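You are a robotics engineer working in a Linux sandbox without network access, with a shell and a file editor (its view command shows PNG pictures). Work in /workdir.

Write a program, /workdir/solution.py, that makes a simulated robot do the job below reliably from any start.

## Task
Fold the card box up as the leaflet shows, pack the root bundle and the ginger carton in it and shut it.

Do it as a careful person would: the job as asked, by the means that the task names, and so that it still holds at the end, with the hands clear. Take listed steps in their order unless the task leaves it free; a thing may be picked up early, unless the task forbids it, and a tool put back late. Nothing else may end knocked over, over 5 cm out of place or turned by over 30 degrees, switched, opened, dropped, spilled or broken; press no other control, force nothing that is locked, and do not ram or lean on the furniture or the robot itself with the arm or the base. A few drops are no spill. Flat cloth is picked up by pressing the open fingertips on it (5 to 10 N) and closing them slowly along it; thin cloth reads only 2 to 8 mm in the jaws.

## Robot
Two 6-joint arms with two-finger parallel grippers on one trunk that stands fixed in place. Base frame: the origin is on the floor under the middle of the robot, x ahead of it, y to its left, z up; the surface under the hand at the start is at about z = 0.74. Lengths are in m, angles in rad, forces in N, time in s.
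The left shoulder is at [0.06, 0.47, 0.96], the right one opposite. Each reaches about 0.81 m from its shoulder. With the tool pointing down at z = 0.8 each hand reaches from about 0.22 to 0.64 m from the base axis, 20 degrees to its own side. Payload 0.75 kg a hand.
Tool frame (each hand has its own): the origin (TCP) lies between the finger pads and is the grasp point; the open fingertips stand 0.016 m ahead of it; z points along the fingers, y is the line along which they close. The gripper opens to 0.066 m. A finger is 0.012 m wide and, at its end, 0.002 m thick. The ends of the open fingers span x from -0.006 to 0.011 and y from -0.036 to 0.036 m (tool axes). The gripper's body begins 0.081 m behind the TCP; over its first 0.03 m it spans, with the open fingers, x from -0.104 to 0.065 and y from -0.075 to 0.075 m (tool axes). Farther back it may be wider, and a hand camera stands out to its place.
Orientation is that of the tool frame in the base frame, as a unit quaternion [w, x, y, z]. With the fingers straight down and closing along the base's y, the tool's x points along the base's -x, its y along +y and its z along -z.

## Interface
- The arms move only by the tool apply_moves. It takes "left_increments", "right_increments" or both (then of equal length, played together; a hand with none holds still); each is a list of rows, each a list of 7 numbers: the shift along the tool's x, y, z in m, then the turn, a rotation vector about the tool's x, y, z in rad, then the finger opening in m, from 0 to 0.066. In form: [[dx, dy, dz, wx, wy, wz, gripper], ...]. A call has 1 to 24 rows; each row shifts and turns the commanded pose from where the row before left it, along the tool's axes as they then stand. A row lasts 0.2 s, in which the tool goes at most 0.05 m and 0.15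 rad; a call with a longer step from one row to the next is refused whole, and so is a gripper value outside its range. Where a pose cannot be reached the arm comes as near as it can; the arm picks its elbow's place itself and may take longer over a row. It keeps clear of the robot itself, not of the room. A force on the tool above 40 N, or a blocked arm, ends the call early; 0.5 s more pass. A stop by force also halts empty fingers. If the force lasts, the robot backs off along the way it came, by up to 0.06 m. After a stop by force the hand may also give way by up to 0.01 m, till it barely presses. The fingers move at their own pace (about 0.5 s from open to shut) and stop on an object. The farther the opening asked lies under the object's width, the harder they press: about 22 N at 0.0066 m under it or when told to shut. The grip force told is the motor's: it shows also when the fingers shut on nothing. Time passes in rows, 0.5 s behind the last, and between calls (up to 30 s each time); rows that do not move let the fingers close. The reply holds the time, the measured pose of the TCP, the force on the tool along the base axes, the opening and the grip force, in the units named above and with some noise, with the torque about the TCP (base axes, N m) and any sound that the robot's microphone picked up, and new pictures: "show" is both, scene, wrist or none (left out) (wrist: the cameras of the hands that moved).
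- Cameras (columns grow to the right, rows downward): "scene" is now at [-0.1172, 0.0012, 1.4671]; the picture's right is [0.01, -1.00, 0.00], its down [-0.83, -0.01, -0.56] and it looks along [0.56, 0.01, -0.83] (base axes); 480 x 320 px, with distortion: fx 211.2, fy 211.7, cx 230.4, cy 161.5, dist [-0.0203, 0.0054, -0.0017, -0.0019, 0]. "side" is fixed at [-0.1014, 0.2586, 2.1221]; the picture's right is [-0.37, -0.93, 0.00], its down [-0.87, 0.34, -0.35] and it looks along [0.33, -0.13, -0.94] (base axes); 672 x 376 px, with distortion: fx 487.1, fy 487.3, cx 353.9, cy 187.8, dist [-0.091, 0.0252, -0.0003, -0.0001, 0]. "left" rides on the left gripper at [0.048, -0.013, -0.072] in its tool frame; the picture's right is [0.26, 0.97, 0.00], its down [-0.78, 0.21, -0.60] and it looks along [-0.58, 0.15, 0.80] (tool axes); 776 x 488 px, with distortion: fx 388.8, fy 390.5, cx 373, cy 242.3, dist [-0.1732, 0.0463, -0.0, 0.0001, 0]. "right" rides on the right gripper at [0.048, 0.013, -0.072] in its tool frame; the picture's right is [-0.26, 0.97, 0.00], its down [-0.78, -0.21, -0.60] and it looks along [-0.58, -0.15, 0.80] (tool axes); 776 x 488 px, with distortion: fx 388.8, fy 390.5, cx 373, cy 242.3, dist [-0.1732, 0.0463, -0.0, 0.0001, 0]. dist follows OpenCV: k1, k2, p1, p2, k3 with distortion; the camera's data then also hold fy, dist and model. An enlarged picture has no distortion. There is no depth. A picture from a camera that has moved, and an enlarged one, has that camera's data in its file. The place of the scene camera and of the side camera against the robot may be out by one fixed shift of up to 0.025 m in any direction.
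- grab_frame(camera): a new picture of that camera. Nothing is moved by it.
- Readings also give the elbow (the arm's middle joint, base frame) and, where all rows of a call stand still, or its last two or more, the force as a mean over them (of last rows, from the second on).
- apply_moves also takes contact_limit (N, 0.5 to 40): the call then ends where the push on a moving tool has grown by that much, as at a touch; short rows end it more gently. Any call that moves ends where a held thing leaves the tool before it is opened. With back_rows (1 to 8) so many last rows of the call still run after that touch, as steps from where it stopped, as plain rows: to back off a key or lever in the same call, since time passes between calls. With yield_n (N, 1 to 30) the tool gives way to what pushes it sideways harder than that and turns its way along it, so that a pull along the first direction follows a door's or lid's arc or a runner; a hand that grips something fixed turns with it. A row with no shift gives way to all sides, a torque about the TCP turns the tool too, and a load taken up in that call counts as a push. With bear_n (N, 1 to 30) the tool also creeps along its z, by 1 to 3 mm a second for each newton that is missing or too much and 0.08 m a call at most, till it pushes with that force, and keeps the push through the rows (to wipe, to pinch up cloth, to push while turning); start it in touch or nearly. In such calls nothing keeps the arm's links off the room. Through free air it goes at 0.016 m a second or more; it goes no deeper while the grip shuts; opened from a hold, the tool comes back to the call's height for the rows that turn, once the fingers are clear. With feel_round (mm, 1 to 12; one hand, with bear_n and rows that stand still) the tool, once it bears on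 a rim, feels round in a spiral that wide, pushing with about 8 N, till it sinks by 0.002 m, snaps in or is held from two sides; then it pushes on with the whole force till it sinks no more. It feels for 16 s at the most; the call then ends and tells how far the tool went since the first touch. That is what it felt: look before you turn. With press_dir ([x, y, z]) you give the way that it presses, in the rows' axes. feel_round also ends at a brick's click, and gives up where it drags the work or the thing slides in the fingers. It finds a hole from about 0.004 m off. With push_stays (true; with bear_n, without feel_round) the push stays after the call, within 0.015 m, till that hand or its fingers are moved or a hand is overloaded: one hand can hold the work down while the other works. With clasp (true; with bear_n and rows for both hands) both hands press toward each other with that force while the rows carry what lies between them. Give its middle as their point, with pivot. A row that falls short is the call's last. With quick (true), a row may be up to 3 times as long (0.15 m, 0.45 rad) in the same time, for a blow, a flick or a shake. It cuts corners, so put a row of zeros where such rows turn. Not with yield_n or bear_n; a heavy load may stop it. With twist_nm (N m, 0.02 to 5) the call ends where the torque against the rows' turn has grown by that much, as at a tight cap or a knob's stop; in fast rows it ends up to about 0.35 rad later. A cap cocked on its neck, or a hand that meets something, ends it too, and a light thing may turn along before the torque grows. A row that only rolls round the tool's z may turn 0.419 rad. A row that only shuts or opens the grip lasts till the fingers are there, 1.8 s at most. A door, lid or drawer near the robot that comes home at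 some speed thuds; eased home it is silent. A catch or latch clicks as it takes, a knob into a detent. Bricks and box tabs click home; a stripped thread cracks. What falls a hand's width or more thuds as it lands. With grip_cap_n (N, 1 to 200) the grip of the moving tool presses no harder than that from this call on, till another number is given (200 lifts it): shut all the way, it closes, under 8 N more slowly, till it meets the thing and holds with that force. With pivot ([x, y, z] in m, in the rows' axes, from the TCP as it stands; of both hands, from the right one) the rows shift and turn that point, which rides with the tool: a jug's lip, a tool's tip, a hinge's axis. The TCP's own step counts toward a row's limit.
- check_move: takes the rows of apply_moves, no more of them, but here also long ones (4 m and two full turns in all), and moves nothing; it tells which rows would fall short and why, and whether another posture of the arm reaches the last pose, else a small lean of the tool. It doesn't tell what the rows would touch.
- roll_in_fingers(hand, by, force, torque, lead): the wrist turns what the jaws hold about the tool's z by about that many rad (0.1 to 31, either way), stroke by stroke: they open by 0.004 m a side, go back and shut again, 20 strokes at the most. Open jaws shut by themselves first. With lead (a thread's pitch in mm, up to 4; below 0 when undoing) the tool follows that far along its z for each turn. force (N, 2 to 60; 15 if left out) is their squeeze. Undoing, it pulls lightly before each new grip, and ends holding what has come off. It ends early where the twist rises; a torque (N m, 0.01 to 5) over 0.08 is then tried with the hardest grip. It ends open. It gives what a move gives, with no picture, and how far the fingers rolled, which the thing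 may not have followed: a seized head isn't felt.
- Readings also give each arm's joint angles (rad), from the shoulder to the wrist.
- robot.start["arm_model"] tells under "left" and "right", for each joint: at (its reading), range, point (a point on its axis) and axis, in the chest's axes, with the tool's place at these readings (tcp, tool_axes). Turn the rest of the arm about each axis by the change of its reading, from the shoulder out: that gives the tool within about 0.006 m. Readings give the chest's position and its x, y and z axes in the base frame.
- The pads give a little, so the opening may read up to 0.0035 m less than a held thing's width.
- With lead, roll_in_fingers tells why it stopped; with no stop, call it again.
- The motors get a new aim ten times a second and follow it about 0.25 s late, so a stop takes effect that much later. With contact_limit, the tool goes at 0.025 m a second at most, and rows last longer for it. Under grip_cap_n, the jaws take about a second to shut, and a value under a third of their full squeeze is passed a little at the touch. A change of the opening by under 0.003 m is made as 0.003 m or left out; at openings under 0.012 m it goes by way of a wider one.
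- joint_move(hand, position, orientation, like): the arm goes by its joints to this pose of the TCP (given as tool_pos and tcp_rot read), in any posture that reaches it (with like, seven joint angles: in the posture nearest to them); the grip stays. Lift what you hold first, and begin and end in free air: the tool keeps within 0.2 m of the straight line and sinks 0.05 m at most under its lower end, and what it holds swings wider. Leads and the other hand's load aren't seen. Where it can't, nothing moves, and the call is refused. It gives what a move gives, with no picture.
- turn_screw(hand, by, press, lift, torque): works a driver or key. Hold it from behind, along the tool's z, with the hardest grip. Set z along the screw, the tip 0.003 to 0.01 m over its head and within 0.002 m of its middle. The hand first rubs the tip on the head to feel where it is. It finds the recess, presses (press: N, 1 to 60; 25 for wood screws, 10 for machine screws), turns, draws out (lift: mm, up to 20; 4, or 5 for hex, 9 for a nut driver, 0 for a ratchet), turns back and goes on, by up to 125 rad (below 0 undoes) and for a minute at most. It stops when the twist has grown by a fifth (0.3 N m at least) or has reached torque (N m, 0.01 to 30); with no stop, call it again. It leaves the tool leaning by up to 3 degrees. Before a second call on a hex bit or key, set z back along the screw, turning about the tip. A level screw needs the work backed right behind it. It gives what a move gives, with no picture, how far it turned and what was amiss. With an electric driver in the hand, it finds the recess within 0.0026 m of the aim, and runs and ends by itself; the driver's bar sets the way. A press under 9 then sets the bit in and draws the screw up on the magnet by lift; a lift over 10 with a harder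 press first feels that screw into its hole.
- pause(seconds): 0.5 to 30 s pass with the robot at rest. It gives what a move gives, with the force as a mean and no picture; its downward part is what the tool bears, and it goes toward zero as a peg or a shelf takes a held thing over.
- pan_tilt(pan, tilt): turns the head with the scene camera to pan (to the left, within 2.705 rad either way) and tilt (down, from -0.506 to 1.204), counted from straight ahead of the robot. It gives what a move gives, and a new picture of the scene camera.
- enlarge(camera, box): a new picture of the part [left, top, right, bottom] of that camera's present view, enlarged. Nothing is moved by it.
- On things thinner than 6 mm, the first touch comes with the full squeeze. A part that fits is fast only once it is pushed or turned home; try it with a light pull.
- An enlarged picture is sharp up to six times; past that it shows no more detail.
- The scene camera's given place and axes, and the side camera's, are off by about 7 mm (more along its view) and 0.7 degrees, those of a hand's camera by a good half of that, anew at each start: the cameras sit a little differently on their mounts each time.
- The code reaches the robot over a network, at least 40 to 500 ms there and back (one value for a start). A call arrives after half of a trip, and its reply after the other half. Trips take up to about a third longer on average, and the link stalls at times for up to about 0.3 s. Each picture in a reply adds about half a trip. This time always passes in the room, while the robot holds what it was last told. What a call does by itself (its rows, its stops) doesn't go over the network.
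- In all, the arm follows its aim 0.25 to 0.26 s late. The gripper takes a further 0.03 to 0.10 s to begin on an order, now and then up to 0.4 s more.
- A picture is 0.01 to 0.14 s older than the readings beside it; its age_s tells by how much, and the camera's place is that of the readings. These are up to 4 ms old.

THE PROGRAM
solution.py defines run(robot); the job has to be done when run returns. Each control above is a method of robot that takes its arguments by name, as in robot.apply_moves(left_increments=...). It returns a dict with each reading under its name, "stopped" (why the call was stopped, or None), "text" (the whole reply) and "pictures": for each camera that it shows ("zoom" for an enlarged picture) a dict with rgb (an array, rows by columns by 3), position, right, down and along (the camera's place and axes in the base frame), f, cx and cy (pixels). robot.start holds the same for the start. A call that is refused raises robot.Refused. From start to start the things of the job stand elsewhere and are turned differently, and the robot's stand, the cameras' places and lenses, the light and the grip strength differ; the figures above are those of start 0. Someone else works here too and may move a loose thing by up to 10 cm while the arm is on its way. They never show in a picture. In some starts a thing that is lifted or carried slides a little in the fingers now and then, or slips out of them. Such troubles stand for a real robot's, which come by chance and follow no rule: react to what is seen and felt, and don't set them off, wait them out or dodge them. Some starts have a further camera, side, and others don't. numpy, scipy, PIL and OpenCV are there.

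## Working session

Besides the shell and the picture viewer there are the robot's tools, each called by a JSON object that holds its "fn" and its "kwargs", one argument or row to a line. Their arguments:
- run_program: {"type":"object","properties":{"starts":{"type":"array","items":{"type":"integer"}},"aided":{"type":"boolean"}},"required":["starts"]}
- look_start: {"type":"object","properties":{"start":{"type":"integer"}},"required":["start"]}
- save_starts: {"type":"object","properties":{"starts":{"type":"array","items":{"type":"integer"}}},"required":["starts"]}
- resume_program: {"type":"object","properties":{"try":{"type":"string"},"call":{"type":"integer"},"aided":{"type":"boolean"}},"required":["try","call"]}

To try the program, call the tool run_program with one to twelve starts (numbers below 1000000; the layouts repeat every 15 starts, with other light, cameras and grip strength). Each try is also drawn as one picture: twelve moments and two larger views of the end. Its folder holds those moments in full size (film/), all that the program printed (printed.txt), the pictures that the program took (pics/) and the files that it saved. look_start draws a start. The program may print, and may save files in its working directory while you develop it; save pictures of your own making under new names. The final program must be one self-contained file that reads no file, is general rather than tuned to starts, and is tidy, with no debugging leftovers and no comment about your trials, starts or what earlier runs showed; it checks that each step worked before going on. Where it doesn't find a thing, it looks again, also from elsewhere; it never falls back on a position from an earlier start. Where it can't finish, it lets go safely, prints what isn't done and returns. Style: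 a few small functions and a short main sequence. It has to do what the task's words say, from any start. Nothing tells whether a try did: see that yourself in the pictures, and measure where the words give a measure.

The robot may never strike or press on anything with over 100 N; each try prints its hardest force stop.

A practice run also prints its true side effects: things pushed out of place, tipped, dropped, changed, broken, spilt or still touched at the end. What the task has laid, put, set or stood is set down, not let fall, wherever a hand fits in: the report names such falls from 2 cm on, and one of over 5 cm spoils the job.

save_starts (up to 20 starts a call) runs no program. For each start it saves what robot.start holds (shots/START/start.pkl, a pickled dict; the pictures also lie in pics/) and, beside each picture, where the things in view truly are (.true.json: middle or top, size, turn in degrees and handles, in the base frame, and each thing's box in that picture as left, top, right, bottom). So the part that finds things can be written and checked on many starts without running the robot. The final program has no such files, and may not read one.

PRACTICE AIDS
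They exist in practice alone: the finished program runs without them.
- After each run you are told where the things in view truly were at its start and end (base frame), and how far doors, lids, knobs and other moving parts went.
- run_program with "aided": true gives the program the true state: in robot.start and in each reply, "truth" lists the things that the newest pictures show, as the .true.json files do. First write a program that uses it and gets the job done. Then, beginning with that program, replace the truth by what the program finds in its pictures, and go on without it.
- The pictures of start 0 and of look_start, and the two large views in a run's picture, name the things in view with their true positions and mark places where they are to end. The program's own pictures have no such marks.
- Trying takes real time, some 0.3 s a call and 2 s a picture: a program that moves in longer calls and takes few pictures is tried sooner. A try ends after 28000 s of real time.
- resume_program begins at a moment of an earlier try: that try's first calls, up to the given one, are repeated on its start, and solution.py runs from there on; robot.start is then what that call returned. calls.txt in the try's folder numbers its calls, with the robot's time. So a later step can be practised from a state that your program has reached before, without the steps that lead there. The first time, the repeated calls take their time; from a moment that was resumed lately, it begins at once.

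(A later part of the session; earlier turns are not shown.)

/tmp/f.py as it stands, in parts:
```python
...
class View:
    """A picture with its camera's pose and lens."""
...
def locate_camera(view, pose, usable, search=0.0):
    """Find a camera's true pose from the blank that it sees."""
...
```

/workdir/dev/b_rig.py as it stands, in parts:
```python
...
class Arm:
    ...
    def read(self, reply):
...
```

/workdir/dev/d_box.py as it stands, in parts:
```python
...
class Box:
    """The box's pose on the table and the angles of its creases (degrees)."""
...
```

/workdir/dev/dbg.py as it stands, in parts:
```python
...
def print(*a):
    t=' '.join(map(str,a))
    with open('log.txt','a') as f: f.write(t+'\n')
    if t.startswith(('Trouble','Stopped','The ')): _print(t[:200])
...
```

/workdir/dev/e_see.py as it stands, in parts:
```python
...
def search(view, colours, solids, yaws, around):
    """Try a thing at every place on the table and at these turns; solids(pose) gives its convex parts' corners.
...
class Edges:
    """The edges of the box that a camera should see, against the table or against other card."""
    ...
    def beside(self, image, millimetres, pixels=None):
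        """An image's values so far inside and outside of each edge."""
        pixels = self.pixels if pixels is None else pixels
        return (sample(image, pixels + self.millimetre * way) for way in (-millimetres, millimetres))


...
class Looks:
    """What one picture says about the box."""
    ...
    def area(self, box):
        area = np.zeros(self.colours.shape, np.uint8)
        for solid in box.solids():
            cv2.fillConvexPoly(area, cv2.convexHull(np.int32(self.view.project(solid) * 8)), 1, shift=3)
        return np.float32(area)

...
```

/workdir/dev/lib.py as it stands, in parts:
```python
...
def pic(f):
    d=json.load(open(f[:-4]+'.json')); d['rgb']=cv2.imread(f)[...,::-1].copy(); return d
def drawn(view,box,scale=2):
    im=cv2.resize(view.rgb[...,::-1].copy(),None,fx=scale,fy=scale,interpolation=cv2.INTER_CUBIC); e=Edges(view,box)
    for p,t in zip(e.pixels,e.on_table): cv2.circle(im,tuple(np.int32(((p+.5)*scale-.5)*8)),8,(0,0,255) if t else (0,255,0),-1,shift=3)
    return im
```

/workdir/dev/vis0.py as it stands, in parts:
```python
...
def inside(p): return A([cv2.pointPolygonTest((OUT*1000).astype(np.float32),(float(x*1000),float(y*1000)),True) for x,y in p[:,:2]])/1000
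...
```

```bash
cd /workdir; cat dev/b_rig.py; cat dev/dbg.py; cat dev/b.sh dev/final.py dev/l.sh dev/lib.py
```

```text
# ---------------------------------------------------------------- motion

OPEN = 0.066
PLAY_MIDDLE = vec(-0.0005, 0.0225, 0.005, 0.0, 0.0, 0.0)
PLAY_HALF = vec(0.003, 0.0175, 0.0075, 0.003, 0.004, 0.003)
JOINT_STIFFNESS = vec(150, 190, 350, 50, 100, 10)
SAG = 0.004                 # how far a hand sinks when a stop makes its measured pose the commanded one
WORK_MIDDLE = vec(0.35, 0.0, 0.8)


def true_tcp(hand, q, errors):
    """The TCP's true pose at these joint readings."""
    p, R = forward(hand, q + errors[:6])
    tilt = turn([*errors[15:], 0])
    return tilt @ (p - WORK_MIDDLE) + WORK_MIDDLE + errors[6:9], tilt @ R


class Arm:
    """One arm: its calibration, its readings and the pose that it was last told."""

    def __init__(self, hand, reply):
        self.hand = hand
        self.errors = np.zeros(17)      # joint offsets, base shift, camera shift, camera turn, base tilt
        self.read(reply)
        self.told = forward(hand, self.q)
        self.sense = np.zeros(6)        # the way that each joint last ran
        self.grip = self.width
        self.aim = self.pose()
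        self.push = np.zeros(3)
        self.halted = True              # whether the pose that it was last told is only a guess

    def read(self, reply):
        w, x, y, z = reply[self.hand + "_tcp_rot"]
        joints = np.array(reply[self.hand + "_joint angles"])[[0, 1, 3, 4, 5, 6]]
        fine = inverse(self.hand, np.array(reply[self.hand + "_tool_pos"]),
                       Rotation.from_quat([x, y, z, w]).as_matrix(), joints)
        self.q = fine if fine is not None and np.abs(fine - joints).max() < 0.02 else joints
        self.width = reply[self.hand + "_gripper_width"]
        self.force = np.array(reply[self.hand + "_ft_force"])

    def pose(self):
        """Where the middle between the fingertips truly is, and the tool's axes."""
        p, R = true_tcp(self.hand, self.q, self.errors)
        return p + R[:, 2] * TIP, R

    def lower(self, by):
        """Have the next moves run so much lower, till the arm next goes by its joints."""
        self.told, self.halted = (self.told[0] + UP * by, self.told[1]), True

    def joints(self, tip, R, near=None):
        """The joint readings at which the fingertips truly have this pose."""
        near = None if near is None else near + self.errors[:6]
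        back = turn([*self.errors[15:], 0]).T
        p = back @ (tip - R[:, 2] * TIP - self.errors[6:9] - WORK_MIDDLE) + WORK_MIDDLE
        q = inverse(self.hand, p, back @ R, near)
        return q - self.errors[:6] if in_range(q) else None

    def commands(self, path):
        """Poses to command so that the tips follow a path, allowing for the play in the joints."""
        last, result = self.q, []
        for tip, R, grip, push in path:
            q = self.joints(tip, R, last)
            if q is None:
                raise Failed("the %s hand cannot reach %s" % (self.hand, np.round(tip, 3)))
            self.sense = np.clip(self.sense + (q - last) / 0.0015, -1, 1)
            load = jacobian(self.hand, q).T @ push / JOINT_STIFFNESS
            result.append((*forward(self.hand, q - PLAY_MIDDLE + PLAY_HALF * self.sense + load), grip))
            last = q
        return result

    def swing(self, tip, R, grip):
        """A straight path on which the hand turns the way that its joints allow; empty where there is none."""
        start, end = self.joints(*self.aim, self.q), self.joints(tip, R)
        if start is None or end is None:
            return []
        n = int(max(np.linalg.norm(tip - self.aim[0]) / 0.04, np.linalg.norm(rotvec(R.T @ self.aim[1])) / 0.12,
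                    np.abs(end - start)[3:].max() / 0.2)) + 1
        path, q = [], start
        for t in np.arange(1, n + 1) / n:
            pose = self.aim[0] + (tip - self.aim[0]) * t, true_tcp(self.hand, start + (end - start) * t, self.errors)[1]
            last, q = q, self.joints(*pose, q)
            if not in_range(q, 0.03) or np.abs(q - last).max() > 0.5 or q[4] < 0.15:
                return []
            path.append((*pose, grip, np.zeros(3)))
        return path

    def line(self, tip, R=None, grip=None, push=(0, 0, 0), step=0.02, rows=1, start=None):
        """A straight path from the last aim."""
        tip0, R0, _, push0 = start or (*self.aim, self.grip, self.push)
        R = R0 if R is None else R
        grip = (start[2] if start else self.grip) if grip is None else grip
        w = rotvec(R0.T @ R)
        n = int(max(rows, np.ceil(np.linalg.norm(tip - tip0) / step), np.ceil(np.linalg.norm(w) / 0.11)))
        return [(tip0 + (tip - tip0) * t, R0 @ turn(w * t), grip, push0 + (np.array(push) - push0) * t)
                for t in np.arange(1, n + 1) / n]


def increments(start, poses, parts):
    """Rows for apply_moves; the step to each pose is cut into so many parts."""
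    (p, R), rows = start, []
    for (p1, R1, grip), n in zip(poses, parts):
        shift, w = (p1 - p) / n, rotvec(R.T @ R1) / n
        for i in range(n):
            rows.append([*map(float, (R @ turn(w * i)).T @ shift), *map(float, w), float(np.clip(grip, 0, OPEN))])
        p, R = p1, R1
    return rows


def parts_needed(start, poses):
    poses = [start] + poses
    return [int(max(np.linalg.norm(b[0] - a[0]) / 0.048, np.linalg.norm(rotvec(a[1].T @ b[1])) / 0.145)) + 1
            for a, b in zip(poses, poses[1:])]


class Rig:
    """Both arms, moved by the true places of their fingertips."""

    def __init__(self, robot):
        self.robot = robot
        self.reply = robot.start
        self.arms = {hand: Arm(hand, robot.start) for hand in HANDS}
        self.scene = None       # the head camera, once it is known where it is
        self.clicks = 0

    def __getitem__(self, hand):
        return self.arms[hand]

    def call(self, control, **arguments):
        try:
            self.reply = getattr(self.robot, control)(**arguments)
        except self.robot.Refused as refusal:
            raise Failed(str(refusal)) from refusal
        if "left_tool_pos" in self.reply:
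            for arm in self.arms.values():
                arm.read(self.reply)
        self.clicks += sum(line.count("click") for line in self.reply["text"].splitlines() if "heard" in line)
        return self.reply

    def jump(self, hand, tip, R, near=None):
        """Go through free air by the joints."""
        arm = self[hand]
        q = arm.joints(np.array(tip), R, near)
        if q is None:
            raise Failed("the %s hand cannot reach %s" % (hand, np.round(tip, 3)))
        p, told = forward(hand, q - PLAY_MIDDLE)
        x, y, z, w = Rotation.from_matrix(told).as_quat()
        self.call("joint_move", hand=hand, position=p.tolist(), orientation=[w, x, y, z],
                  like=np.insert(q, 2, 0.0).tolist())
        arm.told, arm.aim, arm.push = (p, told), (np.array(tip, float), R), np.zeros(3)
        arm.sense, arm.halted = np.clip((q - arm.q) / PLAY_HALF, -1, 1), False

    def follow(self, paths, **options):
        """Play a path for one hand or both. A stop ends it, and sets both hands' aims to where they are."""
        n = max(map(len, paths.values()))
        paths = {hand: path + path[-1:] * (n - len(path)) for hand, path in paths.items()}
        poses = {hand: self[hand].commands(path) for hand, path in paths.items()}
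        parts = np.max([parts_needed(self[hand].told, poses[hand]) for hand in paths], axis=0)
        rows = {hand: increments(self[hand].told, poses[hand], parts) for hand in paths}
        for hand, path in paths.items():
            arm = self[hand]
            arm.told, arm.aim, arm.grip, arm.push = poses[hand][-1][:2], path[-1][:2], path[-1][2], path[-1][3]
        for first in range(0, parts.sum(), 24):
            chunk = {hand + "_increments": rows[hand][first:first + 24] for hand in paths}
            if self.call("apply_moves", **chunk, **options)["stopped"]:
                for hand, arm in self.arms.items():
                    arm.told, arm.aim, arm.push, arm.halted = forward(hand, arm.q), arm.pose(), np.zeros(3), True
                raise (Slipped if "held thing" in self.reply["stopped"] else Failed)(self.reply["stopped"])

    def move(self, hand, tip, R=None, **how):
        self.follow({hand: self[hand].line(np.array(tip, float), R, **how)})

    def travel(self, hand, tip, R, grip=None):
        """Go through free air, in a straight line where the arm can."""
        arm = self[hand]
        tip, grip = np.array(tip, float), arm.grip if grip is None else grip
        changed, path = grip != arm.grip, [] if arm.halted else arm.swing(tip, R, grip)
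        if path:
            self.follow({hand: path})
        if not path or np.linalg.norm(arm.pose()[0] - tip) > 0.006:
            self.jump(hand, tip, R)
        if changed and abs(arm.width - grip) > 0.003:
            self.set_grip(hand, grip)

    def set_grip(self, hand, grip, rows=1, **options):
        self[hand].grip = grip
        self.call("apply_moves", **{hand + "_increments": [[0.0] * 6 + [float(grip)]] * rows}, **options)


def come_down(rig, hand, tip, R, grip, box=None):
    """Come over a place, set the fingers and sink to it; a box that is given is first seen to be still there."""
    rig.travel(hand, vec(tip[0], tip[1], max(TABLE + 0.085, tip[2] + 0.02)), R, grip)
    if box:
        confirm(rig, box)
    rig.move(hand, tip, grip=grip, step=0.015)


def go_up(rig, hand, height=0.09):
    tip = rig[hand].aim[0]
    rig.move(hand, vec(tip[0], tip[1], max(tip[2], TABLE + height)), step=0.015)


def wait(rig, seconds):
    rig.call("pause", seconds=float(np.clip(seconds, 0.5, 30)))


def park(rig, hands=HANDS):
    """Take the hands out of the head camera's view."""
    if not any(attempt(rig, go_aside, hands) for _ in range(3)):
        raise Failed("the hands cannot get clear")


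def go_aside(rig, hands):
    """Go up, out to the side and then to the resting place."""
    places, upright = {hand: vec(0.27, 0.5 * SIDE[hand], 1.02) for hand in hands}, attitude(0, 0, 0)
    paths = {}
    for hand in hands:
        arm = rig[hand]
        x, y, z = arm.aim[0]
        if z < TABLE + 0.2 and y * SIDE[hand] < 0.24:
            paths[hand] = arm.line(vec(x, y, max(z, TABLE + 0.1)), step=0.015)
            aside = vec(min(x, 0.36), 0.25 * SIDE[hand], max(z, TABLE + 0.15))
            paths[hand] += arm.line(aside, step=0.04, start=paths[hand][-1])
        elif z < TABLE + 0.1:
            paths[hand] = arm.line(vec(x, y, TABLE + 0.1), step=0.015)
    if paths:
        rig.follow(paths)
    away = [hand for hand in hands if np.linalg.norm(rig[hand].pose()[0] - places[hand]) > 0.03]
    paths = {hand: rig[hand].swing(places[hand], upright, rig[hand].grip) for hand in away if not rig[hand].halted}
    if any(paths.values()):
        rig.follow({hand: path for hand, path in paths.items() if path})
    for hand in away:
        if np.linalg.norm(rig[hand].pose()[0] - places[hand]) > 0.03:
            rig.jump(hand, places[hand], upright)


def withdraw(rig):
    """Let go of whatever the fingers hold or press on, and draw them out backwards."""
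    for hand in HANDS:
        arm = rig[hand]
        with contextlib.suppress(Failed):
            rig.set_grip(hand, min(arm.width + 0.012, OPEN), grip_cap_n=200)
            tip, R = arm.pose()
            if tip[2] < TABLE + 0.2:
                rig.move(hand, tip - R[:, 2] * 0.04, R, step=0.01)


def attempt(rig, action, *arguments):
    """Try something once; if it goes wrong, get the hands free."""
    try:
        action(rig, *arguments)
        return True
    except Failed as trouble:
        print("Trouble:", trouble)
        withdraw(rig)
        return False


import pickle, os, sys
np.set_printoptions(precision=4, suppress=True, linewidth=170)
_print=print; _log=[]
def print(*a):
    t=' '.join(map(str,a))
    with open('log.txt','a') as f: f.write(t+'\n')
    if t.startswith(('Trouble','Stopped','The ')): _print(t[:200])
def ncalls(rig): return getattr(rig,'n',0)
_call=Rig.call
def _counted(self,control,**a):
    self.n=ncalls(self)+1; r=_call(self,control,**a)
    for t in r.get('truth',[]):
        tr=self.__dict__.setdefault('tr',dict(angles={}))
        if t['name']=='card box': tr['pose']=vec(*t['centre'][:2],np.radians(t['yaw']))
        if t['name'][9:] in NAMES: tr['angles'][NAMES[t['name'][9:]]]=t['now']
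    if r.get('stopped'): print('   STOPPED',self.n,r['stopped'][:150])
    for l in r['text'].split('\n'):
        if not l.startswith(('left','right','time_s','chest','head','stops so far','stopped')) and 'f, cx and cy' not in l and l.strip() not in ('','taken'): print('   TEXT',self.n,l[:260])
    return r
Rig.call=_counted
def save(rig,name,**extra):
    st=dict(arms={h:a.__dict__ for h,a in rig.arms.items()},extra=extra,n=ncalls(rig),scene=rig.scene and (rig.scene.picture,rig.scene.position,rig.scene.axes),misc={k:getattr(rig,k) for k in ('clicks','tr','off') if hasattr(rig,k)})
    pickle.dump(st,open(name+'.pkl','wb')); print('CHECKPOINT',name,'call',ncalls(rig))
def load(rig,f):
    st=pickle.load(open(f,'rb')); rig.n=st['n']; rig.scene=st['scene'] and View(*st['scene']); rig.__dict__.update(st['misc'])
    for h in HANDS: rig[h].halted=False; rig[h].__dict__.update(st['arms'][h])
    return st['extra']
def short(n): return ''.join(w[0] for w in n[9:].split()) if n[9:]!='lid' else 'lid'
def truth(rig,tag='',cam='scene'):
    r=rig.call('grab_frame',camera=cam); T=r.get('truth',[])
    print(tag,'#%d'%ncalls(rig),'t',r.get('time_s'),{short(t['name']):t['now'] for t in T if 'now' in t and abs(t['now'])>0.4},[(t['centre'],t['yaw'],t['tilt']) for t in T if t['name']=='card box'])
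def snap(rig,P,m=0.12): zoom_on(rig,np.array([P]),m)
def ang(rig):
    T=rig.reply.get('truth',[])
    old=rig.__dict__.setdefault('old',{}); new={short(t['name']):t['now'] for t in T if 'now' in t and abs(t['now']-old.get(short(t['name']),0))>0.7}
    old.update(new); return ' '.join('%s=%.0f'%kv for kv in new.items())
def watch(box,*skip): pass
def note(rig,tag='',h=None,box=None):
    s=''
    if h:
        a=rig[h]; e=(a.pose()[0]-a.aim[0])*1000; B=about(2,-box.pose[2])
        s='%s err %s F %s w %.1f'%(h[0],np.round(B@e,1),np.round(B@a.force),a.width*1000)
    print(tag,'#%d'%ncalls(rig),s,ang(rig))
NAMES={'right side':'side+','left side':'side-','right front ear':'front ear+','left front ear':'front ear-','right back ear':'back ear+','left back ear':'back ear-','front wall':'front','wall top':'top','inner wall':'inner','back wall':'back','lid':'lid','lid flap':'flap','right lid wing':'wing+','left lid wing':'wing-'}

HELP=False
_look=look; _zoom=zoom_on
def zoom_on(rig,*a):
    rig.last=_zoom(rig,*a); return rig.last
def look(rig,box,hoped=None):
    f=_look(rig,box,hoped); tr=getattr(rig,'tr',{}); v=rig.last; who=sys._getframe(1).f_code.co_name
    pickle.dump(dict(view=(v.picture,v.position,v.axes),pose=box.pose,angles=box.angles,hoped=hoped,tr=tr,who=who,off=getattr(rig,'off',0)),open('look%03d.pk'%ncalls(rig),'wb'))
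    if 'pose' not in tr or 'truth' not in rig.reply:
        print('LOOK #%d'%ncalls(rig),who,f and (f.pose.round(3),{k:round(f.angles[k]) for k in hoped or {}})); return f
    if not hasattr(rig,'off'): return f
    t=Box(tr['pose']+rig.off,{**box.angles,**{k:tr['angles'].get(k,(hoped or {})[k]) for k in hoped or {}}})
    ok=bool(f) and near(f.pose,t.pose,0.004,1.6) and all(abs(f.angles[k]-t.angles[k])<6 for k in hoped or {})
    if not ok or 'back ear+' in (hoped or {}) or 'flap' in (hoped or {}): print('LOOK #%d'%ncalls(rig),who,'ok' if ok else 'BAD',t.pose.round(3),f and np.r_[(f.pose-t.pose)[:2]*1000,np.degrees(wrap(f.pose[2]-t.pose[2]))].round(1),' '.join('%s=%.0f(%s)'%(k,t.angles[k],f and round(f.angles[k])) for k in hoped or {}))
    return f if ok or not HELP else t
def wrapped(step):
    def go(rig,box):
        step(rig,box)
        if step is calibrate and hasattr(rig,'tr'):
            rig.off=np.r_[(box.pose-rig.tr['pose'])[:2],0]; print('OFF',rig.off*1000,np.degrees(wrap(box.pose[2]-rig.tr['pose'][2])))
        save(rig,step.__name__,pose=box.pose,angles=box.angles); print('  t',rig.reply.get('time_s'))
    return go
STEPS=[(n,wrapped(s)) for n,s in STEPS]; ORDER='calibrate clear_table place_blank sides_up ears_in front_wall wings_and_flap back_wall pack shut'.split()
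def resumed(robot,folder,name,last='shut'):
    rig=Rig(robot); d=load(rig,'/workdir/runs/%s/%s.pkl'%(folder,name)); box=Box(d['pose'],d['angles'])
    for n,s in STEPS[ORDER.index(name)+1:ORDER.index(last)+1]: park(rig); s(rig,box)
#!/bin/bash
cd /workdir; cat dev/[a-h]_*.py dev/dbg.py dev/$1.py > solution.py; python3 -m py_compile solution.py
"""Builds the tidy program: python3 dev/final.py [out]"""
import glob,re,sys
src=open('/workdir/dev/head.txt').read()+''.join(open(f).read() for f in sorted(glob.glob('/workdir/dev/[a-h]_*.py')))
lines=[l for l in src.split('\n') if not re.match(r'\s*(for hand in HANDS: )?(note|snap|watch)\(',l)]
out=sys.argv[1] if len(sys.argv)>1 else '/workdir/solution.py'
open(out,'w').write('\n'.join(lines).rstrip('\n')+'\n')
compile(open(out).read(),out,'exec')
#!/bin/bash
# l.sh RUN : key events of each try of a run
for d in /workdir/runs/$1*; do echo "=== $(basename $d)"; grep "LOOK.*BAD\|Trouble\|STOPPED\|^The \|Stopped\|^calib\|OFF\|Error" $d/log.txt | grep -v "stopped in row . (left hand): the held thing" | cut -c1-${2:-150}; done
import glob,json,pickle,time,sys
for f in sorted(glob.glob('/workdir/dev/[a-h]_*.py')): exec(compile(open(f).read(),f,'exec'))
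np.set_printoptions(precision=4, suppress=True, linewidth=170)
def pic(f):
    d=json.load(open(f[:-4]+'.json')); d['rgb']=cv2.imread(f)[...,::-1].copy(); return d
def drawn(view,box,scale=2):
    im=cv2.resize(view.rgb[...,::-1].copy(),None,fx=scale,fy=scale,interpolation=cv2.INTER_CUBIC); e=Edges(view,box)
    for p,t in zip(e.pixels,e.on_table): cv2.circle(im,tuple(np.int32(((p+.5)*scale-.5)*8)),8,(0,0,255) if t else (0,255,0),-1,shift=3)
    return im
```

```bash
cd /workdir; cat dev/c_vis.py; cat dev/lk.py; ls runs/053_start118/pics; cat runs/053_start118/log.txt
```

```text
# ---------------------------------------------------------------- cameras

class View:
    """A picture with its camera's pose and lens."""

    def __init__(self, picture, position=None, axes=None):
        self.picture = picture
        self.rgb = picture["rgb"]
        self.position = np.array(picture["position"]) if position is None else position
        self.axes = np.stack([picture[k] for k in ("right", "down", "along")], 1) if axes is None else axes
        self.focal = vec(picture["f"], picture.get("fy", picture["f"]))
        self.centre = vec(picture["cx"], picture["cy"])
        self.dist = np.array(picture.get("dist", np.zeros(5)), float)
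        self.scale = self.focal[0] / np.linalg.norm(self.position - WORK_MIDDLE) / 1000       # pixels to a millimetre

    def moved(self, x):
        return View(self.picture, self.position + x[:3], turn(x[3:6]) @ self.axes)

    def project(self, points):
        d = (points - self.position) @ self.axes
        x, y = np.clip(d[..., :2] / np.maximum(d[..., 2:], 1e-3), -2, 2).T
        k1, k2, p1, p2, k3 = self.dist
        r2 = x * x + y * y
        gain = 1 + r2 * (k1 + r2 * (k2 + r2 * k3))
        bent = np.stack([x * gain + 2 * p1 * x * y + p2 * (r2 + 2 * x * x),
                         y * gain + 2 * p2 * x * y + p1 * (r2 + 2 * y * y)]).T
        return bent * self.focal + self.centre

    def card_or_table(self):
        """+1 where the picture shows brown card, -1 where it shows the blue table, else 0."""
        rgb = cv2.GaussianBlur(self.rgb.astype(np.float32), (0, 0), 0.8)
        r, g, b = rgb.transpose(2, 0, 1)
        warm = (r - b) / (r + g + b + 30)
        brown = (warm > 0.05) & (r > 1.02 * g) & (r > 45)
        card = np.percentile(np.append(warm[brown], 0.1), 60)
        return np.float32(brown & (warm > 0.55 * card)) - ((warm < -0.035) & (b > 45))

    def things_and_labels(self):
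        """From -1 for the table to +1 for whatever lies on it (0 for the dark arms), and the mask of white labels."""
        r, g, b = self.rgb.astype(np.float32).transpose(2, 0, 1)
        blue = np.median(np.append(b[self.card_or_table() < 0], 140))
        things = np.clip(((r - 0.6 * b) / blue - 0.45) / 0.15, -1, 1) * (np.maximum(r, b) > 0.5 * blue)
        return np.float32(things), np.float32((b > 1.1 * blue) & (r > 0.95 * b))

    def card_level(self):
        rgb = self.rgb.astype(np.float32)
        return cv2.GaussianBlur(rgb[..., 0] - 0.6 * rgb[..., 2], (0, 0), 0.7)


def sample(image, pixels):
    return ndimage.map_coordinates(image, [pixels[..., 1], pixels[..., 0]], order=1)


# ---------------------------------------------------------------- the flat blank

HALF_OUTLINE = [
    (0, -178.3), (24, -178.3), (26, -181.4), (58, -181.4), (60, -178.3), (71.1, -178.3), (74.1, -131.3),
    (74.1, -126.2), (78, -126.2), (78, -82), (76.5, -74.4), (80.1, -74.4), (80.1, -134), (113, -134), (123, -114),
    (123, -74.4), (124.6, -74.4), (124.6, 74.4), (122.8, 74.4), (122.8, 108.7), (112.8, 128.8), (79.8, 128.8),
    (79.8, 74.4), (76.7, 74.4), (76.7, 125.8), (73.2, 125.8), (73.2, 131.5), (80, 133), (88, 138), (96, 147),
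    (104, 159), (112.3, 175), (112.3, 245.7), (73.2, 260.9), (73.2, 268.5), (67.3, 268.5), (55.8, 307.5), (0, 307.5)]
OUTLINE = np.array(HALF_OUTLINE + [(-x, y) for x, y in HALF_OUTLINE[-2:0:-1]]) / 1000
SLOTS = [np.array([(s * 24, -72.6), (s * 24, -68.2), (s * 60, -68.2), (s * 60, -72.6)][::s]) / 1000 for s in (1, -1)]


def edge_points(polygons, step=0.004):
    """Points along the edges of flat polygons, and the outward normals there."""
    points, normals = [], []
    for polygon in polygons:
        for a, b in zip(polygon, np.roll(polygon, -1, 0)):
            length = np.linalg.norm(b - a)
            if length >= 0.008:
                d = (b - a) / length
                for t in np.linspace(0.002, length - 0.002, int((length - 0.004) / step) + 2)[1:-1]:
                    points.append([*(a + d * t), 0.0])
                    normals.append([d[1], -d[0], 0.0])
    return np.array(points), np.array(normals)


EDGE, EDGE_NORMAL = edge_points([OUTLINE] + SLOTS)
EDGE_IS_OUTER = np.array([cv2.pointPolygonTest(np.float32(OUTLINE * 1000), tuple(p[:2] * 1000), True) < -6
                          for p in EDGE + EDGE_NORMAL * 0.01])


def placed(pose, points, z=TABLE):
    """Points of the box's own frame in the base frame, for a box pose (x, y, yaw)."""
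    return np.asarray(points) @ about(2, pose[2]).T + vec(pose[0], pose[1], z)


def nearest_edges(level, pixels, outward, reach, usable=None):
    """Where the card's level drops most steeply along each outward line, and whether that is a clear edge."""
    steps = np.arange(-reach - 1, reach + 1.01, 0.5)
    lines = pixels[:, None] + outward[:, None] * steps[:, None]
    profile = sample(level, lines)
    drop = profile[:, :-2] - profile[:, 2:]
    k, i = np.clip(drop.argmax(1), 1, drop.shape[1] - 2), np.arange(len(pixels))
    a, b, c = drop[i, k - 1], drop[i, k], drop[i, k + 1]
    offset = steps[k + 1] + 0.5 * np.clip(0.5 * (a - c) / np.minimum(a - 2 * b + c, -1e-6), -1, 1)
    return pixels + outward * offset[:, None], (b > 7) & (usable is None or sample(usable, lines).min(1) > 0.99)


def fit_outline(view, projector, x, spread, usable, coarse=True):
    """Fit parameters x, by which projector(x, points) draws the flat blank, to its outline in a picture."""
    start, colours, level = x.copy(), view.card_or_table() * usable, view.card_level()
    rim, out = EDGE[EDGE_IS_OUTER][::2], EDGE_NORMAL[EDGE_IS_OUTER][::2]
    for width in (0.012, 0.005) if coarse else ():
        blurred = cv2.GaussianBlur(colours, (0, 0), max(1000 * width * min(view.scale * 0.7, 1), 1))
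        probes, sign = np.r_[rim - out * width, rim + out * width], np.repeat([1, -1], len(rim))
        x = least_squares(lambda x: np.r_[1 - sample(blurred, projector(x, probes)) * sign, (x - start) / spread],
                          x, x_scale=spread, max_nfev=30).x
    for reach in (8, 4, 2.5):
        pixels = projector(x, EDGE)
        along = unit(projector(x, EDGE + np.cross(EDGE_NORMAL, UP) * 0.001) - pixels + 1e-9)
        outward = np.c_[along[:, 1], -along[:, 0]]
        outward *= np.sign(((projector(x, EDGE + EDGE_NORMAL * 0.001) - pixels) * outward).sum(1))[:, None]
        found, good = nearest_edges(level, pixels, outward, reach, usable)
        good &= EDGE_IS_OUTER | (reach < 5)
        fit = least_squares(lambda x: np.r_[((projector(x, EDGE[good]) - found[good]) * outward[good]).sum(1),
                                            0.3 * (x - start) / spread],
                            x, loss="cauchy", f_scale=reach / 4, x_scale=spread)
        x = fit.x
    return x, int((np.abs(fit.fun[:-len(x)]) < 0.8).sum()), fit.jac


def not_fingers(view):
    """Mask of a hand camera's picture without the dark fingers."""
    dark = np.uint8(cv2.GaussianBlur(view.rgb, (0, 0), 1.5).max(2) < 55)
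    return 1 - np.float32(cv2.dilate(cv2.morphologyEx(dark, cv2.MORPH_OPEN, np.ones((11, 11))), np.ones((9, 9))))


def locate_camera(view, pose, usable, search=0.0):
    """Find a camera's true pose from the blank that it sees."""
    def projector(x, points):
        return view.moved(x).project(placed(pose, points, TABLE + CARD))

    x = np.zeros(6)
    if search:
        blurred = cv2.GaussianBlur(view.card_or_table() * usable, (0, 0), 12)
        rim, out = EDGE[EDGE_IS_OUTER][::2], EDGE_NORMAL[EDGE_IS_OUTER][::2]
        probes, sign = np.r_[rim - out * 0.012, rim + out * 0.012], np.repeat([1, -1], len(rim))
        swings = np.arange(-search, search + 0.01, 0.03)
        guesses = [np.r_[0, 0, 0, view.axes @ vec(a, b, c)] for a in swings for b in swings for c in (-0.06, 0, 0.06)]
        x = max(guesses, key=lambda x: sample(blurred, projector(x, probes)) @ sign)
    x, count, weight = fit_outline(view, projector, x, np.repeat([0.02, 0.1], 3), usable)
    return view.moved(x), count, np.linalg.cholesky(weight.T @ weight).T


# ---------------------------------------------------------------- calibration

ERROR_SPREAD = np.r_[np.radians([1.0, 1.0, 1.0, 2.0, 2.0, 3.0]), [0.006] * 3, [0.005] * 3, np.radians([0.5] * 5)]


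def camera_mount(hand):
    """A hand camera's nominal place and axes in the tool frame."""
    s = SIDE[hand]
    right = unit(vec(0.2559 * s, 0.9667, 0))
    along = unit(vec(-0.597 * right[1], 0.597 * right[0], 0.8024))
    return vec(0.0482, -0.0129 * s, -0.072), np.stack([right, np.cross(along, right), along], 1)


def camera_pose(hand, q, errors):
    p, R = true_tcp(hand, q, errors)
    place, axes = camera_mount(hand)
    return p + R @ (place + errors[9:12]), R @ turn(errors[12:15]) @ axes


def hand_view(rig, hand):
    """A new picture of a hand's camera with its calibrated pose, and the joint readings that belong to it."""
    view = View(rig.call("grab_frame", camera=hand)["pictures"][hand])
    place, axes = camera_mount(hand)
    R = Rotation.from_matrix(view.axes @ axes.T).as_matrix()
    q = inverse(hand, view.position - R @ place, R, rig[hand].q)
    q = rig[hand].q if q is None else q
    return View(view.picture, *camera_pose(hand, q, rig[hand].errors)), q


def solve_errors(rig, sights, pose):
    """Fit both arms' errors and the blank's pose to the camera poses found from the blank."""
    spread = np.r_[0.03, 0.03, 0.05, ERROR_SPREAD, ERROR_SPREAD]

    def misfit(x):
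        errors, yaw = dict(zip(HANDS, x[3:].reshape(2, -1))), about(2, x[2])
        out = [np.r_[x[:3] - pose, x[3:]] / spread]
        for hand, q, position, axes, weight in sights:
            p, R = camera_pose(hand, q, errors[hand])
            out.append(weight @ np.r_[yaw.T @ (p - vec(x[0], x[1], 0)) - position, rotvec(yaw.T @ R @ axes.T)])
        return np.concatenate(out)

    fit = least_squares(misfit, np.r_[pose, rig["left"].errors, rig["right"].errors], x_scale=spread, loss="soft_l1",
                        f_scale=2.0, max_nfev=15)
    rig["left"].errors, rig["right"].errors = fit.x[3:].reshape(2, -1)
    return fit.x[:3], np.abs(fit.fun[len(spread):]).reshape(-1, 6).max(1)


def sight(rig, hand, pose):
    """One calibration picture: joint readings, and the camera's pose in the blank's frame with its weight."""
    view, q = hand_view(rig, hand)
    view, count, weight = locate_camera(view, pose, not_fingers(view), search=0.12)
    if count < 90:
        return None
    back = about(2, -pose[2])
    rotate = np.kron(np.eye(2), back)
    cover = rotate @ np.linalg.inv(weight.T @ weight) @ rotate.T * 0.25 + np.diag(np.repeat([3e-4, 1e-3], 3) ** 2)
    return (hand, q, back @ (view.position - vec(pose[0], pose[1], 0)), back @ view.axes,
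            np.linalg.cholesky(np.linalg.inv(cover)).T)


def look_pose(arm, target, heading, tilt, roll, distance):
    """A hand pose from which its camera looks at a target past the open fingers."""
    R = attitude(heading, tilt, roll)
    place, axes = camera_mount(arm.hand)
    return target - R @ axes @ unit(vec(0, -0.15, 1)) * distance + R @ (vec(0, 0, TIP) - place), R


CALIBRATION_LOOKS = [(50, 5, 0), (55, 5, 90), (60, 30, 160), (95, 40, 90), (10, 35, 100), (10, 30, -80), (60, 0, -100),
                     (100, 25, -60)]


def tour(rig, hand, pose):
    """Take a hand round the blank, and stop at each place from which its camera is to look."""
    s, arm = SIDE[hand], rig[hand]
    target = placed(pose, vec(0, 0.04, 0))
    target[:2] = np.clip(target[:2], [0.36, -0.1], [0.45, 0.1])
    for heading, tilt, roll in CALIBRATION_LOOKS:
        tip, R = look_pose(arm, target, -s * heading, tilt, s * roll, 0.27)
        tip[:] = np.clip(tip[0], 0.27, 0.45), tip[1], max(tip[2], 0.86)
        for aside in np.arange(0, 0.3, 0.015):
            q = arm.joints(tip + vec(0, s * aside, 0), R)
            if in_range(q, 0.1) and q[2] > 0.7:
                with contextlib.suppress(Failed):
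                    rig.jump(hand, tip + vec(0, s * aside, 0), R)
                    yield
                break
    park(rig, [hand])


def calibrate(rig, box):
    """Find where the hands and the cameras truly are, with the flat blank as the measure."""
    for _ in range(3):
        find_blank(rig, box)
        sights, misses, pose = [], [], box.pose
        for hand in HANDS:
            rig[hand].errors = np.zeros(17)
            for _ in tour(rig, hand, pose):
                seen = sight(rig, hand, pose)
                if seen:
                    sights.append(seen)
                    pose, misses = solve_errors(rig, sights, pose)
        good = min(sum(seen[0] == hand and miss < 6 for seen, miss in zip(sights, misses)) for hand in HANDS)
        note(rig, "calibration %s %s" % (good, np.round(misses, 1)))
        if good >= 4 and attempt(rig, confirm, box):
            R = about(2, pose[2] - box.pose[2])
            position = R @ (rig.scene.position - vec(*box.pose[:2], 0)) + vec(*pose[:2], 0)
            rig.scene, box.pose = View(rig.scene.picture, position, R @ rig.scene.axes), pose
            return
    raise Failed("the hands' cameras do not get a steady view of the blank")
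# offline look evaluation: python3 lk.py 'glob' [all]
exec(open('/workdir/dev/lib.py').read())
def loadlook(f):
    d=pickle.load(open(f,'rb')); d['view']=View(*d['view']); d['box']=Box(d['pose'],d['angles']); d['hoped']=d['hoped'] or {}
    tr=d['tr']; d['true']=Box(tr['pose']+d['off'],{**d['angles'],**tr['angles']}) if 'pose' in tr else None
    return d
def sheet(ims,cols=3,w=480):
    I=[cv2.resize(i,(w,int(w/1.5)),interpolation=cv2.INTER_AREA) for i in ims]
    while len(I)%cols: I.append(I[0]*0)
    cv2.imwrite('/tmp/a.png',np.vstack([np.hstack(I[i:i+cols]) for i in range(0,len(I),cols)]))
def label(im,t): cv2.putText(im,t,(5,30),0,1.0,(0,255,255),2); return im
def canon(d):
    # logged priors -> what the program would hold
    for b in (d['box'],d['true']):
        if b.angles['inner']>60: b.angles.update(LOCKED)
    if 'top' in d['hoped']: d['hoped']={'front':90}; d['box'].angles.update(LOCKED)
    for s in '+-':
        if 'side'+s in d['hoped'] and len(d['hoped'])==3: d['hoped']={'side'+s:86}; d['box'].angles.update({'front ear'+s:-6,'back ear'+s:-6})
    return d
def judge(d,box,hoped,tag):
    L=Looks(d['view']); f=L.fit(box,hoped); t=d['true']; a=L.agreement(f)
    e=np.r_[(f.pose-t.pose)[:2]*1000,np.degrees(wrap(f.pose[2]-t.pose[2]))]
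    da={k:(round(t.angles[k]),round(f.angles[k])) for k in f.angles if abs(f.angles[k]-t.angles[k])>(5 if k in list(hoped)[:1] else 9)}
    bad=np.hypot(*e[:2])>2.5 or abs(e[2])>1.3 or da or a[0]<0.2 or a[1]<0.8
    if bad: print(tag,d['who'],e.round(1),np.round(a,2),list(hoped)[:1],da)
    return e,a,f,bad
if __name__=='__main__' and len(sys.argv)>1:
    mode=sys.argv[2] if len(sys.argv)>2 else 'n'; rng=np.random.default_rng(0); E=[];A=[]; ims=[]; t0=time.time()
    for run in sorted(glob.glob('/workdir/runs/'+sys.argv[1])):
        D=[(f,loadlook(f)) for f in sorted(glob.glob(run+'/look*.pk'))]; D=[(f,canon(d)) for f,d in D if d['true'] and not isinstance(d['off'],int)]; prev=None
        for f,d in D:
            tag=run.split('/')[-1]+' '+f[-6:-3]; r=None
            if mode=='n' or mode=='h' and d['hoped']: r=judge(d,d['box'],d['hoped'],tag)
            if mode=='p': r=judge(d,Box(d['true'].pose+rng.uniform(-1,1,3)*[.015,.015,.07],d['box'].angles),d['hoped'],tag)
            if mode=='f' and d['hoped'] and prev: r=judge(prev,prev['box'].bent({k:prev['true'].angles[k] for k in prev['hoped']}),d['hoped'],tag)
            if d['who']=='survey': prev=d
            if r:
                E.append(r[0]); A.append(r[1])
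                if r[3]: ims.append(label(drawn((prev if 0 else d)['view'],r[2]),tag[-12:]))
    print(len(E),'mean',np.mean(E,0),'sd',np.std(E,0),'max',np.abs(E).max(0),'agree min',np.min(A,0),'s/look %.2f'%((time.time()-t0)/len(E)))
    if ims: sheet(ims[:12])
000_left.json
000_left.png
000_right.json
000_right.png
000_scene.json
000_scene.png
000_side.json
000_side.png
003_scene.json
003_scene.png
004_scene.json
004_scene.png
005_zoom.json
005_zoom.png
007_left.json
007_left.png
010_zoom.json
010_zoom.png
012_right.json
012_right.png
015_zoom.json
015_zoom.png
017_left.json
017_left.png
020_zoom.json
020_zoom.png
022_right.json
022_right.png
025_zoom.json
025_zoom.png
blank [ 0.288   0.096  -1.6755] 0.24 0.98 #5  
blank [ 0.292   0.104  -1.6755] 0.23 0.98 #9  
blank [ 0.264   0.064  -1.6755] 0.20 0.98 #13  
blank [ 0.276   0.116  -1.6755] 0.16 1.00 #17  
blank [ 0.224   0.04   -1.7279] 0.15 0.94 #21  
Stopped: the flat box is not to be seen. Not done: find the box; put the two items aside; lay the flat box ready; fold the sides up; fold the ears in; roll the front wall over; fold the lid's wings and flap; fold the back wall up; pack the root bundle and the ginger carton; shut the lid.
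```

```bash
cd /workdir; for d in runs/053_*; do echo $d $(grep -h "^blank" $d/log.txt | head -2); done; grep -n "CHECKPOINT\|flap\|lid\|Trouble\|drawn\|sweep" runs/053_start107/log.txt | tail -50 | cut -c1-200
```

```text
runs/053_start102 blank [ 0.356 0.004 -1.9373] 0.63 1.00 #5
runs/053_start103 blank [ 0.316 0.1 -1.6755] 0.58 1.00 #5
runs/053_start107 blank [0.516 0.008 0.1571] 0.95 1.00 #5
runs/053_start108 blank [ 0.316 0.008 -1.2566] 0.52 0.99 #5
runs/053_start111 blank [ 0.352 0.06 -2.618] 0.73 1.00 #5
runs/053_start112 blank [ 0.392 0.116 -2.5656] 0.88 1.00 #5
runs/053_start113 blank [ 0.416 0. -2.8274] 0.95 1.00 #5
runs/053_start114 blank [ 0.392 -0.116 -2.1991] 0.79 1.00 #5
runs/053_start115 blank [ 0.492 -0.02 -2.8274] 0.93 1.00 #5
runs/053_start116 blank [0.368 0.06 0.4712] 0.77 1.00 #5
runs/053_start117 blank [ 0.368 0.02 -1.9373] 0.63 0.99 #5
runs/053_start118 blank [ 0.288 0.096 -1.6755] 0.24 0.98 #5 blank [ 0.292 0.104 -1.6755] 0.23 0.98 #9
4:CHECKPOINT calibrate call 40
14:CHECKPOINT clear_table call 65
16:CHECKPOINT place_blank call 102
25:sweep #126 r err [1.1 1.9 0.9] F [ 17. -10.  12.] w 65.8 rs=137 rbe=-4 rfe=-4
34:sweep #156 l err [ 0.7 -1.6 -0.4] F [-15.  -9.  12.] w 65.5 ls=138 lfe=-5 lbe=-5
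36:CHECKPOINT sides_up call 162
51:CHECKPOINT ears_in call 220
79:CHECKPOINT front_wall call 280
85:carried #293 l err [-0.2  0.5 -2.7] F [-17. -15.  -4.] w 1.8 lid=2 bw=4
86:sweep #299 r err [-2.4  0.7  0. ] F [-15.   7.   6.] w 66.1 lid=0 llw=102 rlw=2 bw=-0
91:carried #314 r err [-0.9  0.6 -2.7] F [ 16. -16.  -6.] w 1.8 ls=89 lid=2 bw=3
92:sweep #320 l err [ 0.8  0.5 -0.4] F [15.  5.  6.] w 66.1 lid=0 rlw=107 bw=-0
98:carried #338 l err [-0.1 -0.2 -0.1] F [  6. -12.   3.] w 1.8 lid=1 bw=1
99:sweep #345 r err [ 2.  -0.  -1.4] F [ 7.  7. 11.] w 65.5 lf=161 lid=0 bw=-0
101:LOOK #351 survey ok [0.35  0.177 3.142] [-0.3 -0.7  0.1] flap=101(100)
102:CHECKPOINT wings_and_flap call 351
107:under #361 r err [-0.7 -0.2  0.6] F [9. 5. 7.] w 65.8 lid=-1 bw=-2
108:carried #362 l err [ 0.2 -1.5 -0. ] F [  8. -17.   4.] w 1.8 lid=2 bw=2
109:back #368 r err [1.4 0.7 0.4] F [-1.  2. -9.] w 66.1 rs=91 lid=12 bw=42
110:back #369 r err [ 2.8  2.3 -1.5] F [12. 15.  1.] w 66.1 lid=11 bw=87
111:back #370 r err [ 1.7  2.9 -3.5] F [12. 16.  3.] w 65.8 lid=35 bw=90
112:CHECKPOINT back_wall call 376
114:pinched #381 l err [ 1.6 -0.6 -0.2] F [-1.  3.  8.] w 1.8 bw=46 lbe=88 lid=17
130:CHECKPOINT pack call 424
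136:tuck #444 l err [ 2.4 -0.6  0. ] F [14.  5.  3.] w 0.0 llw=91 rlw=92 lid=22
138:tuck #445 l err [ 3.4 -1.3 -0.4] F [11.  7.  5.] w 0.0 rlw=91 lid=30 bw=74
140:tuck #446 l err [ 1.5 -1.  -1.3] F [10.  9.  6.] w 0.0 llw=90 rlw=93 lid=36 lbe=90
142:tuck #447 l err [ 2.9 -1.  -1.6] F [10.  9.  8.] w 0.0 lid=49
144:tuck #448 l err [ 2.3 -1.3 -1.5] F [11.  8.  9.] w 0.0 llw=89 rlw=94 lid=61
146:LOOK #453 survey BAD [0.436 0.003 1.588] [ 1.  -1.1  0.1] back=90(89) lid=61(61) wing+=88(88) wing-=87(94)
147:lid #457 r err [ 1.6 -0.9  6.1] F [-15.  16.   7.] w 0.0 lid=75 llw=87 rlw=88 rs=90 bw=90
148:drawn #458 r err [ 3.6 -3.2  6.8] F [-15.  17.   6.] w 0.0 
149:lid #459 r err [ 8.8 -4.2 23.9] F [ 1. -0. 21.] w 0.0 
150:Trouble: the lid does not go right down
151:lid #470 r err [ 0.9 -0.5  0.8] F [-5.  6.  4.] w 0.0 ls=89
152:lid #471 r err [ 5.9 -3.5 20.1] F [-17.  20.  16.] w 0.0 
153:Trouble: the lid does not go right down
154:lid #483 r err [-0.3 -1.1  1.9] F [-5.  6.  4.] w 0.0 
155:lid #484 r err [ 6.6 -4.2 20.5] F [-9. 10. 17.] w 0.0 
156:Trouble: the lid does not go right down
157:lid #495 r err [ 0.4 -0.3  3.4] F [-7.  6.  5.] w 0.0 
158:lid #496 r err [ 5.9 -3.6 23.6] F [-1.  2. 20.] w 0.0 
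159:Trouble: the lid does not go right down
160:Stopped: the lid does not stay shut. Not done: shut the lid.
```

```bash
cd /workdir; cat > /tmp/t.py <<'E'
exec(open('/workdir/dev/lib.py').read())
def agree(L,box,mm):
    edges = Edges(L.view, box)
    (inside, outside), broad = edges.beside(L.colours, mm), next(edges.beside(L.area(box), mm)) > 0.9
    outline = edges.on_table & broad
    known = outline & (np.abs(inside) > 0.5) & (np.abs(outside) > 0.5)
    return np.round([known.sum() / max(outline.sum(), 1), np.sum(known & (inside - outside > 1.5)) / max(known.sum(), 1), np.mean(np.abs(inside[outline])>.5), np.mean(np.abs(outside[outline])>.5)],2)
import re
for d in sorted(glob.glob('/workdir/runs/053_*')):
    l=[x for x in open(d+'/log.txt') if x.startswith('blank')][0]
    pose=np.array(re.search(r'\[(.*?)\]',l).group(1).split(),float)
    v=View(pic(d+'/pics/005_zoom.png'))
    v=locate_camera(v,pose,np.ones(v.rgb.shape[:2],np.float32),search=0.03)[0]
    L=Looks(v); b=Box(pose)
    print(d[-3:],v.rgb.shape,'scale %.2f'%v.scale,[agree(L,b,mm) for mm in (3,4,5)])
    if d.endswith('118'):
        c=np.uint8((L.colours+1)*127); cv2.imwrite('/tmp/a.png',np.hstack([drawn(v,b,1),cv2.cvtColor(c,cv2.COLOR_GRAY2BGR)]))
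E
python3 /tmp/t.py
```

```text
102 (320, 480, 3) scale 0.71 [array([0.63, 1.  , 0.8 , 0.63]), array([0.67, 1.  , 0.81, 0.67]), array([0.68, 1.  , 0.81, 0.68])]
103 (320, 480, 3) scale 0.65 [array([0.58, 1.  , 0.7 , 0.58]), array([0.61, 1.  , 0.7 , 0.61]), array([0.61, 1.  , 0.7 , 0.61])]
107 (320, 480, 3) scale 0.90 [array([0.95, 1.  , 1.  , 0.95]), array([0.96, 1.  , 1.  , 0.96]), array([0.96, 1.  , 1.  , 0.96])]
108 (320, 480, 3) scale 0.63 [array([0.52, 0.99, 0.75, 0.52]), array([0.59, 0.99, 0.76, 0.59]), array([0.62, 0.99, 0.76, 0.62])]
111 (320, 480, 3) scale 0.87 [array([0.73, 1.  , 0.82, 0.73]), array([0.74, 1.  , 0.82, 0.74]), array([0.74, 1.  , 0.82, 0.74])]
112 (320, 480, 3) scale 0.88 [array([0.88, 1.  , 0.97, 0.88]), array([0.89, 1.  , 0.97, 0.89]), array([0.87, 1.  , 0.97, 0.87])]
113 (320, 480, 3) scale 0.88 [array([0.95, 1.  , 1.  , 0.95]), array([0.95, 1.  , 1.  , 0.95]), array([0.95, 1.  , 1.  , 0.95])]
114 (320, 480, 3) scale 0.68 [array([0.79, 1.  , 0.89, 0.8 ]), array([0.81, 1.  , 0.89, 0.81]), array([0.8 , 1.  , 0.89, 0.81])]
115 (320, 480, 3) scale 0.91 [array([0.93, 1.  , 1.  , 0.93]), array([0.93, 1.  , 1.  , 0.93]), array([0.92, 0.99, 1.  , 0.92])]
116 (320, 480, 3) scale 0.80 [array([0.77, 1.  , 0.85, 0.77]), array([0.78, 1.  , 0.85, 0.78]), array([0.77, 1.  , 0.85, 0.77])]
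117 (320, 480, 3) scale 0.70 [array([0.63, 0.99, 0.8 , 0.63]), array([0.68, 1.  , 0.8 , 0.68]), array([0.68, 1.  , 0.8 , 0.68])]
118 (320, 480, 3) scale 0.61 [array([0.24, 0.98, 0.71, 0.24]), array([0.47, 0.99, 0.71, 0.47]), array([0.56, 1.  , 0.71, 0.56])]
```

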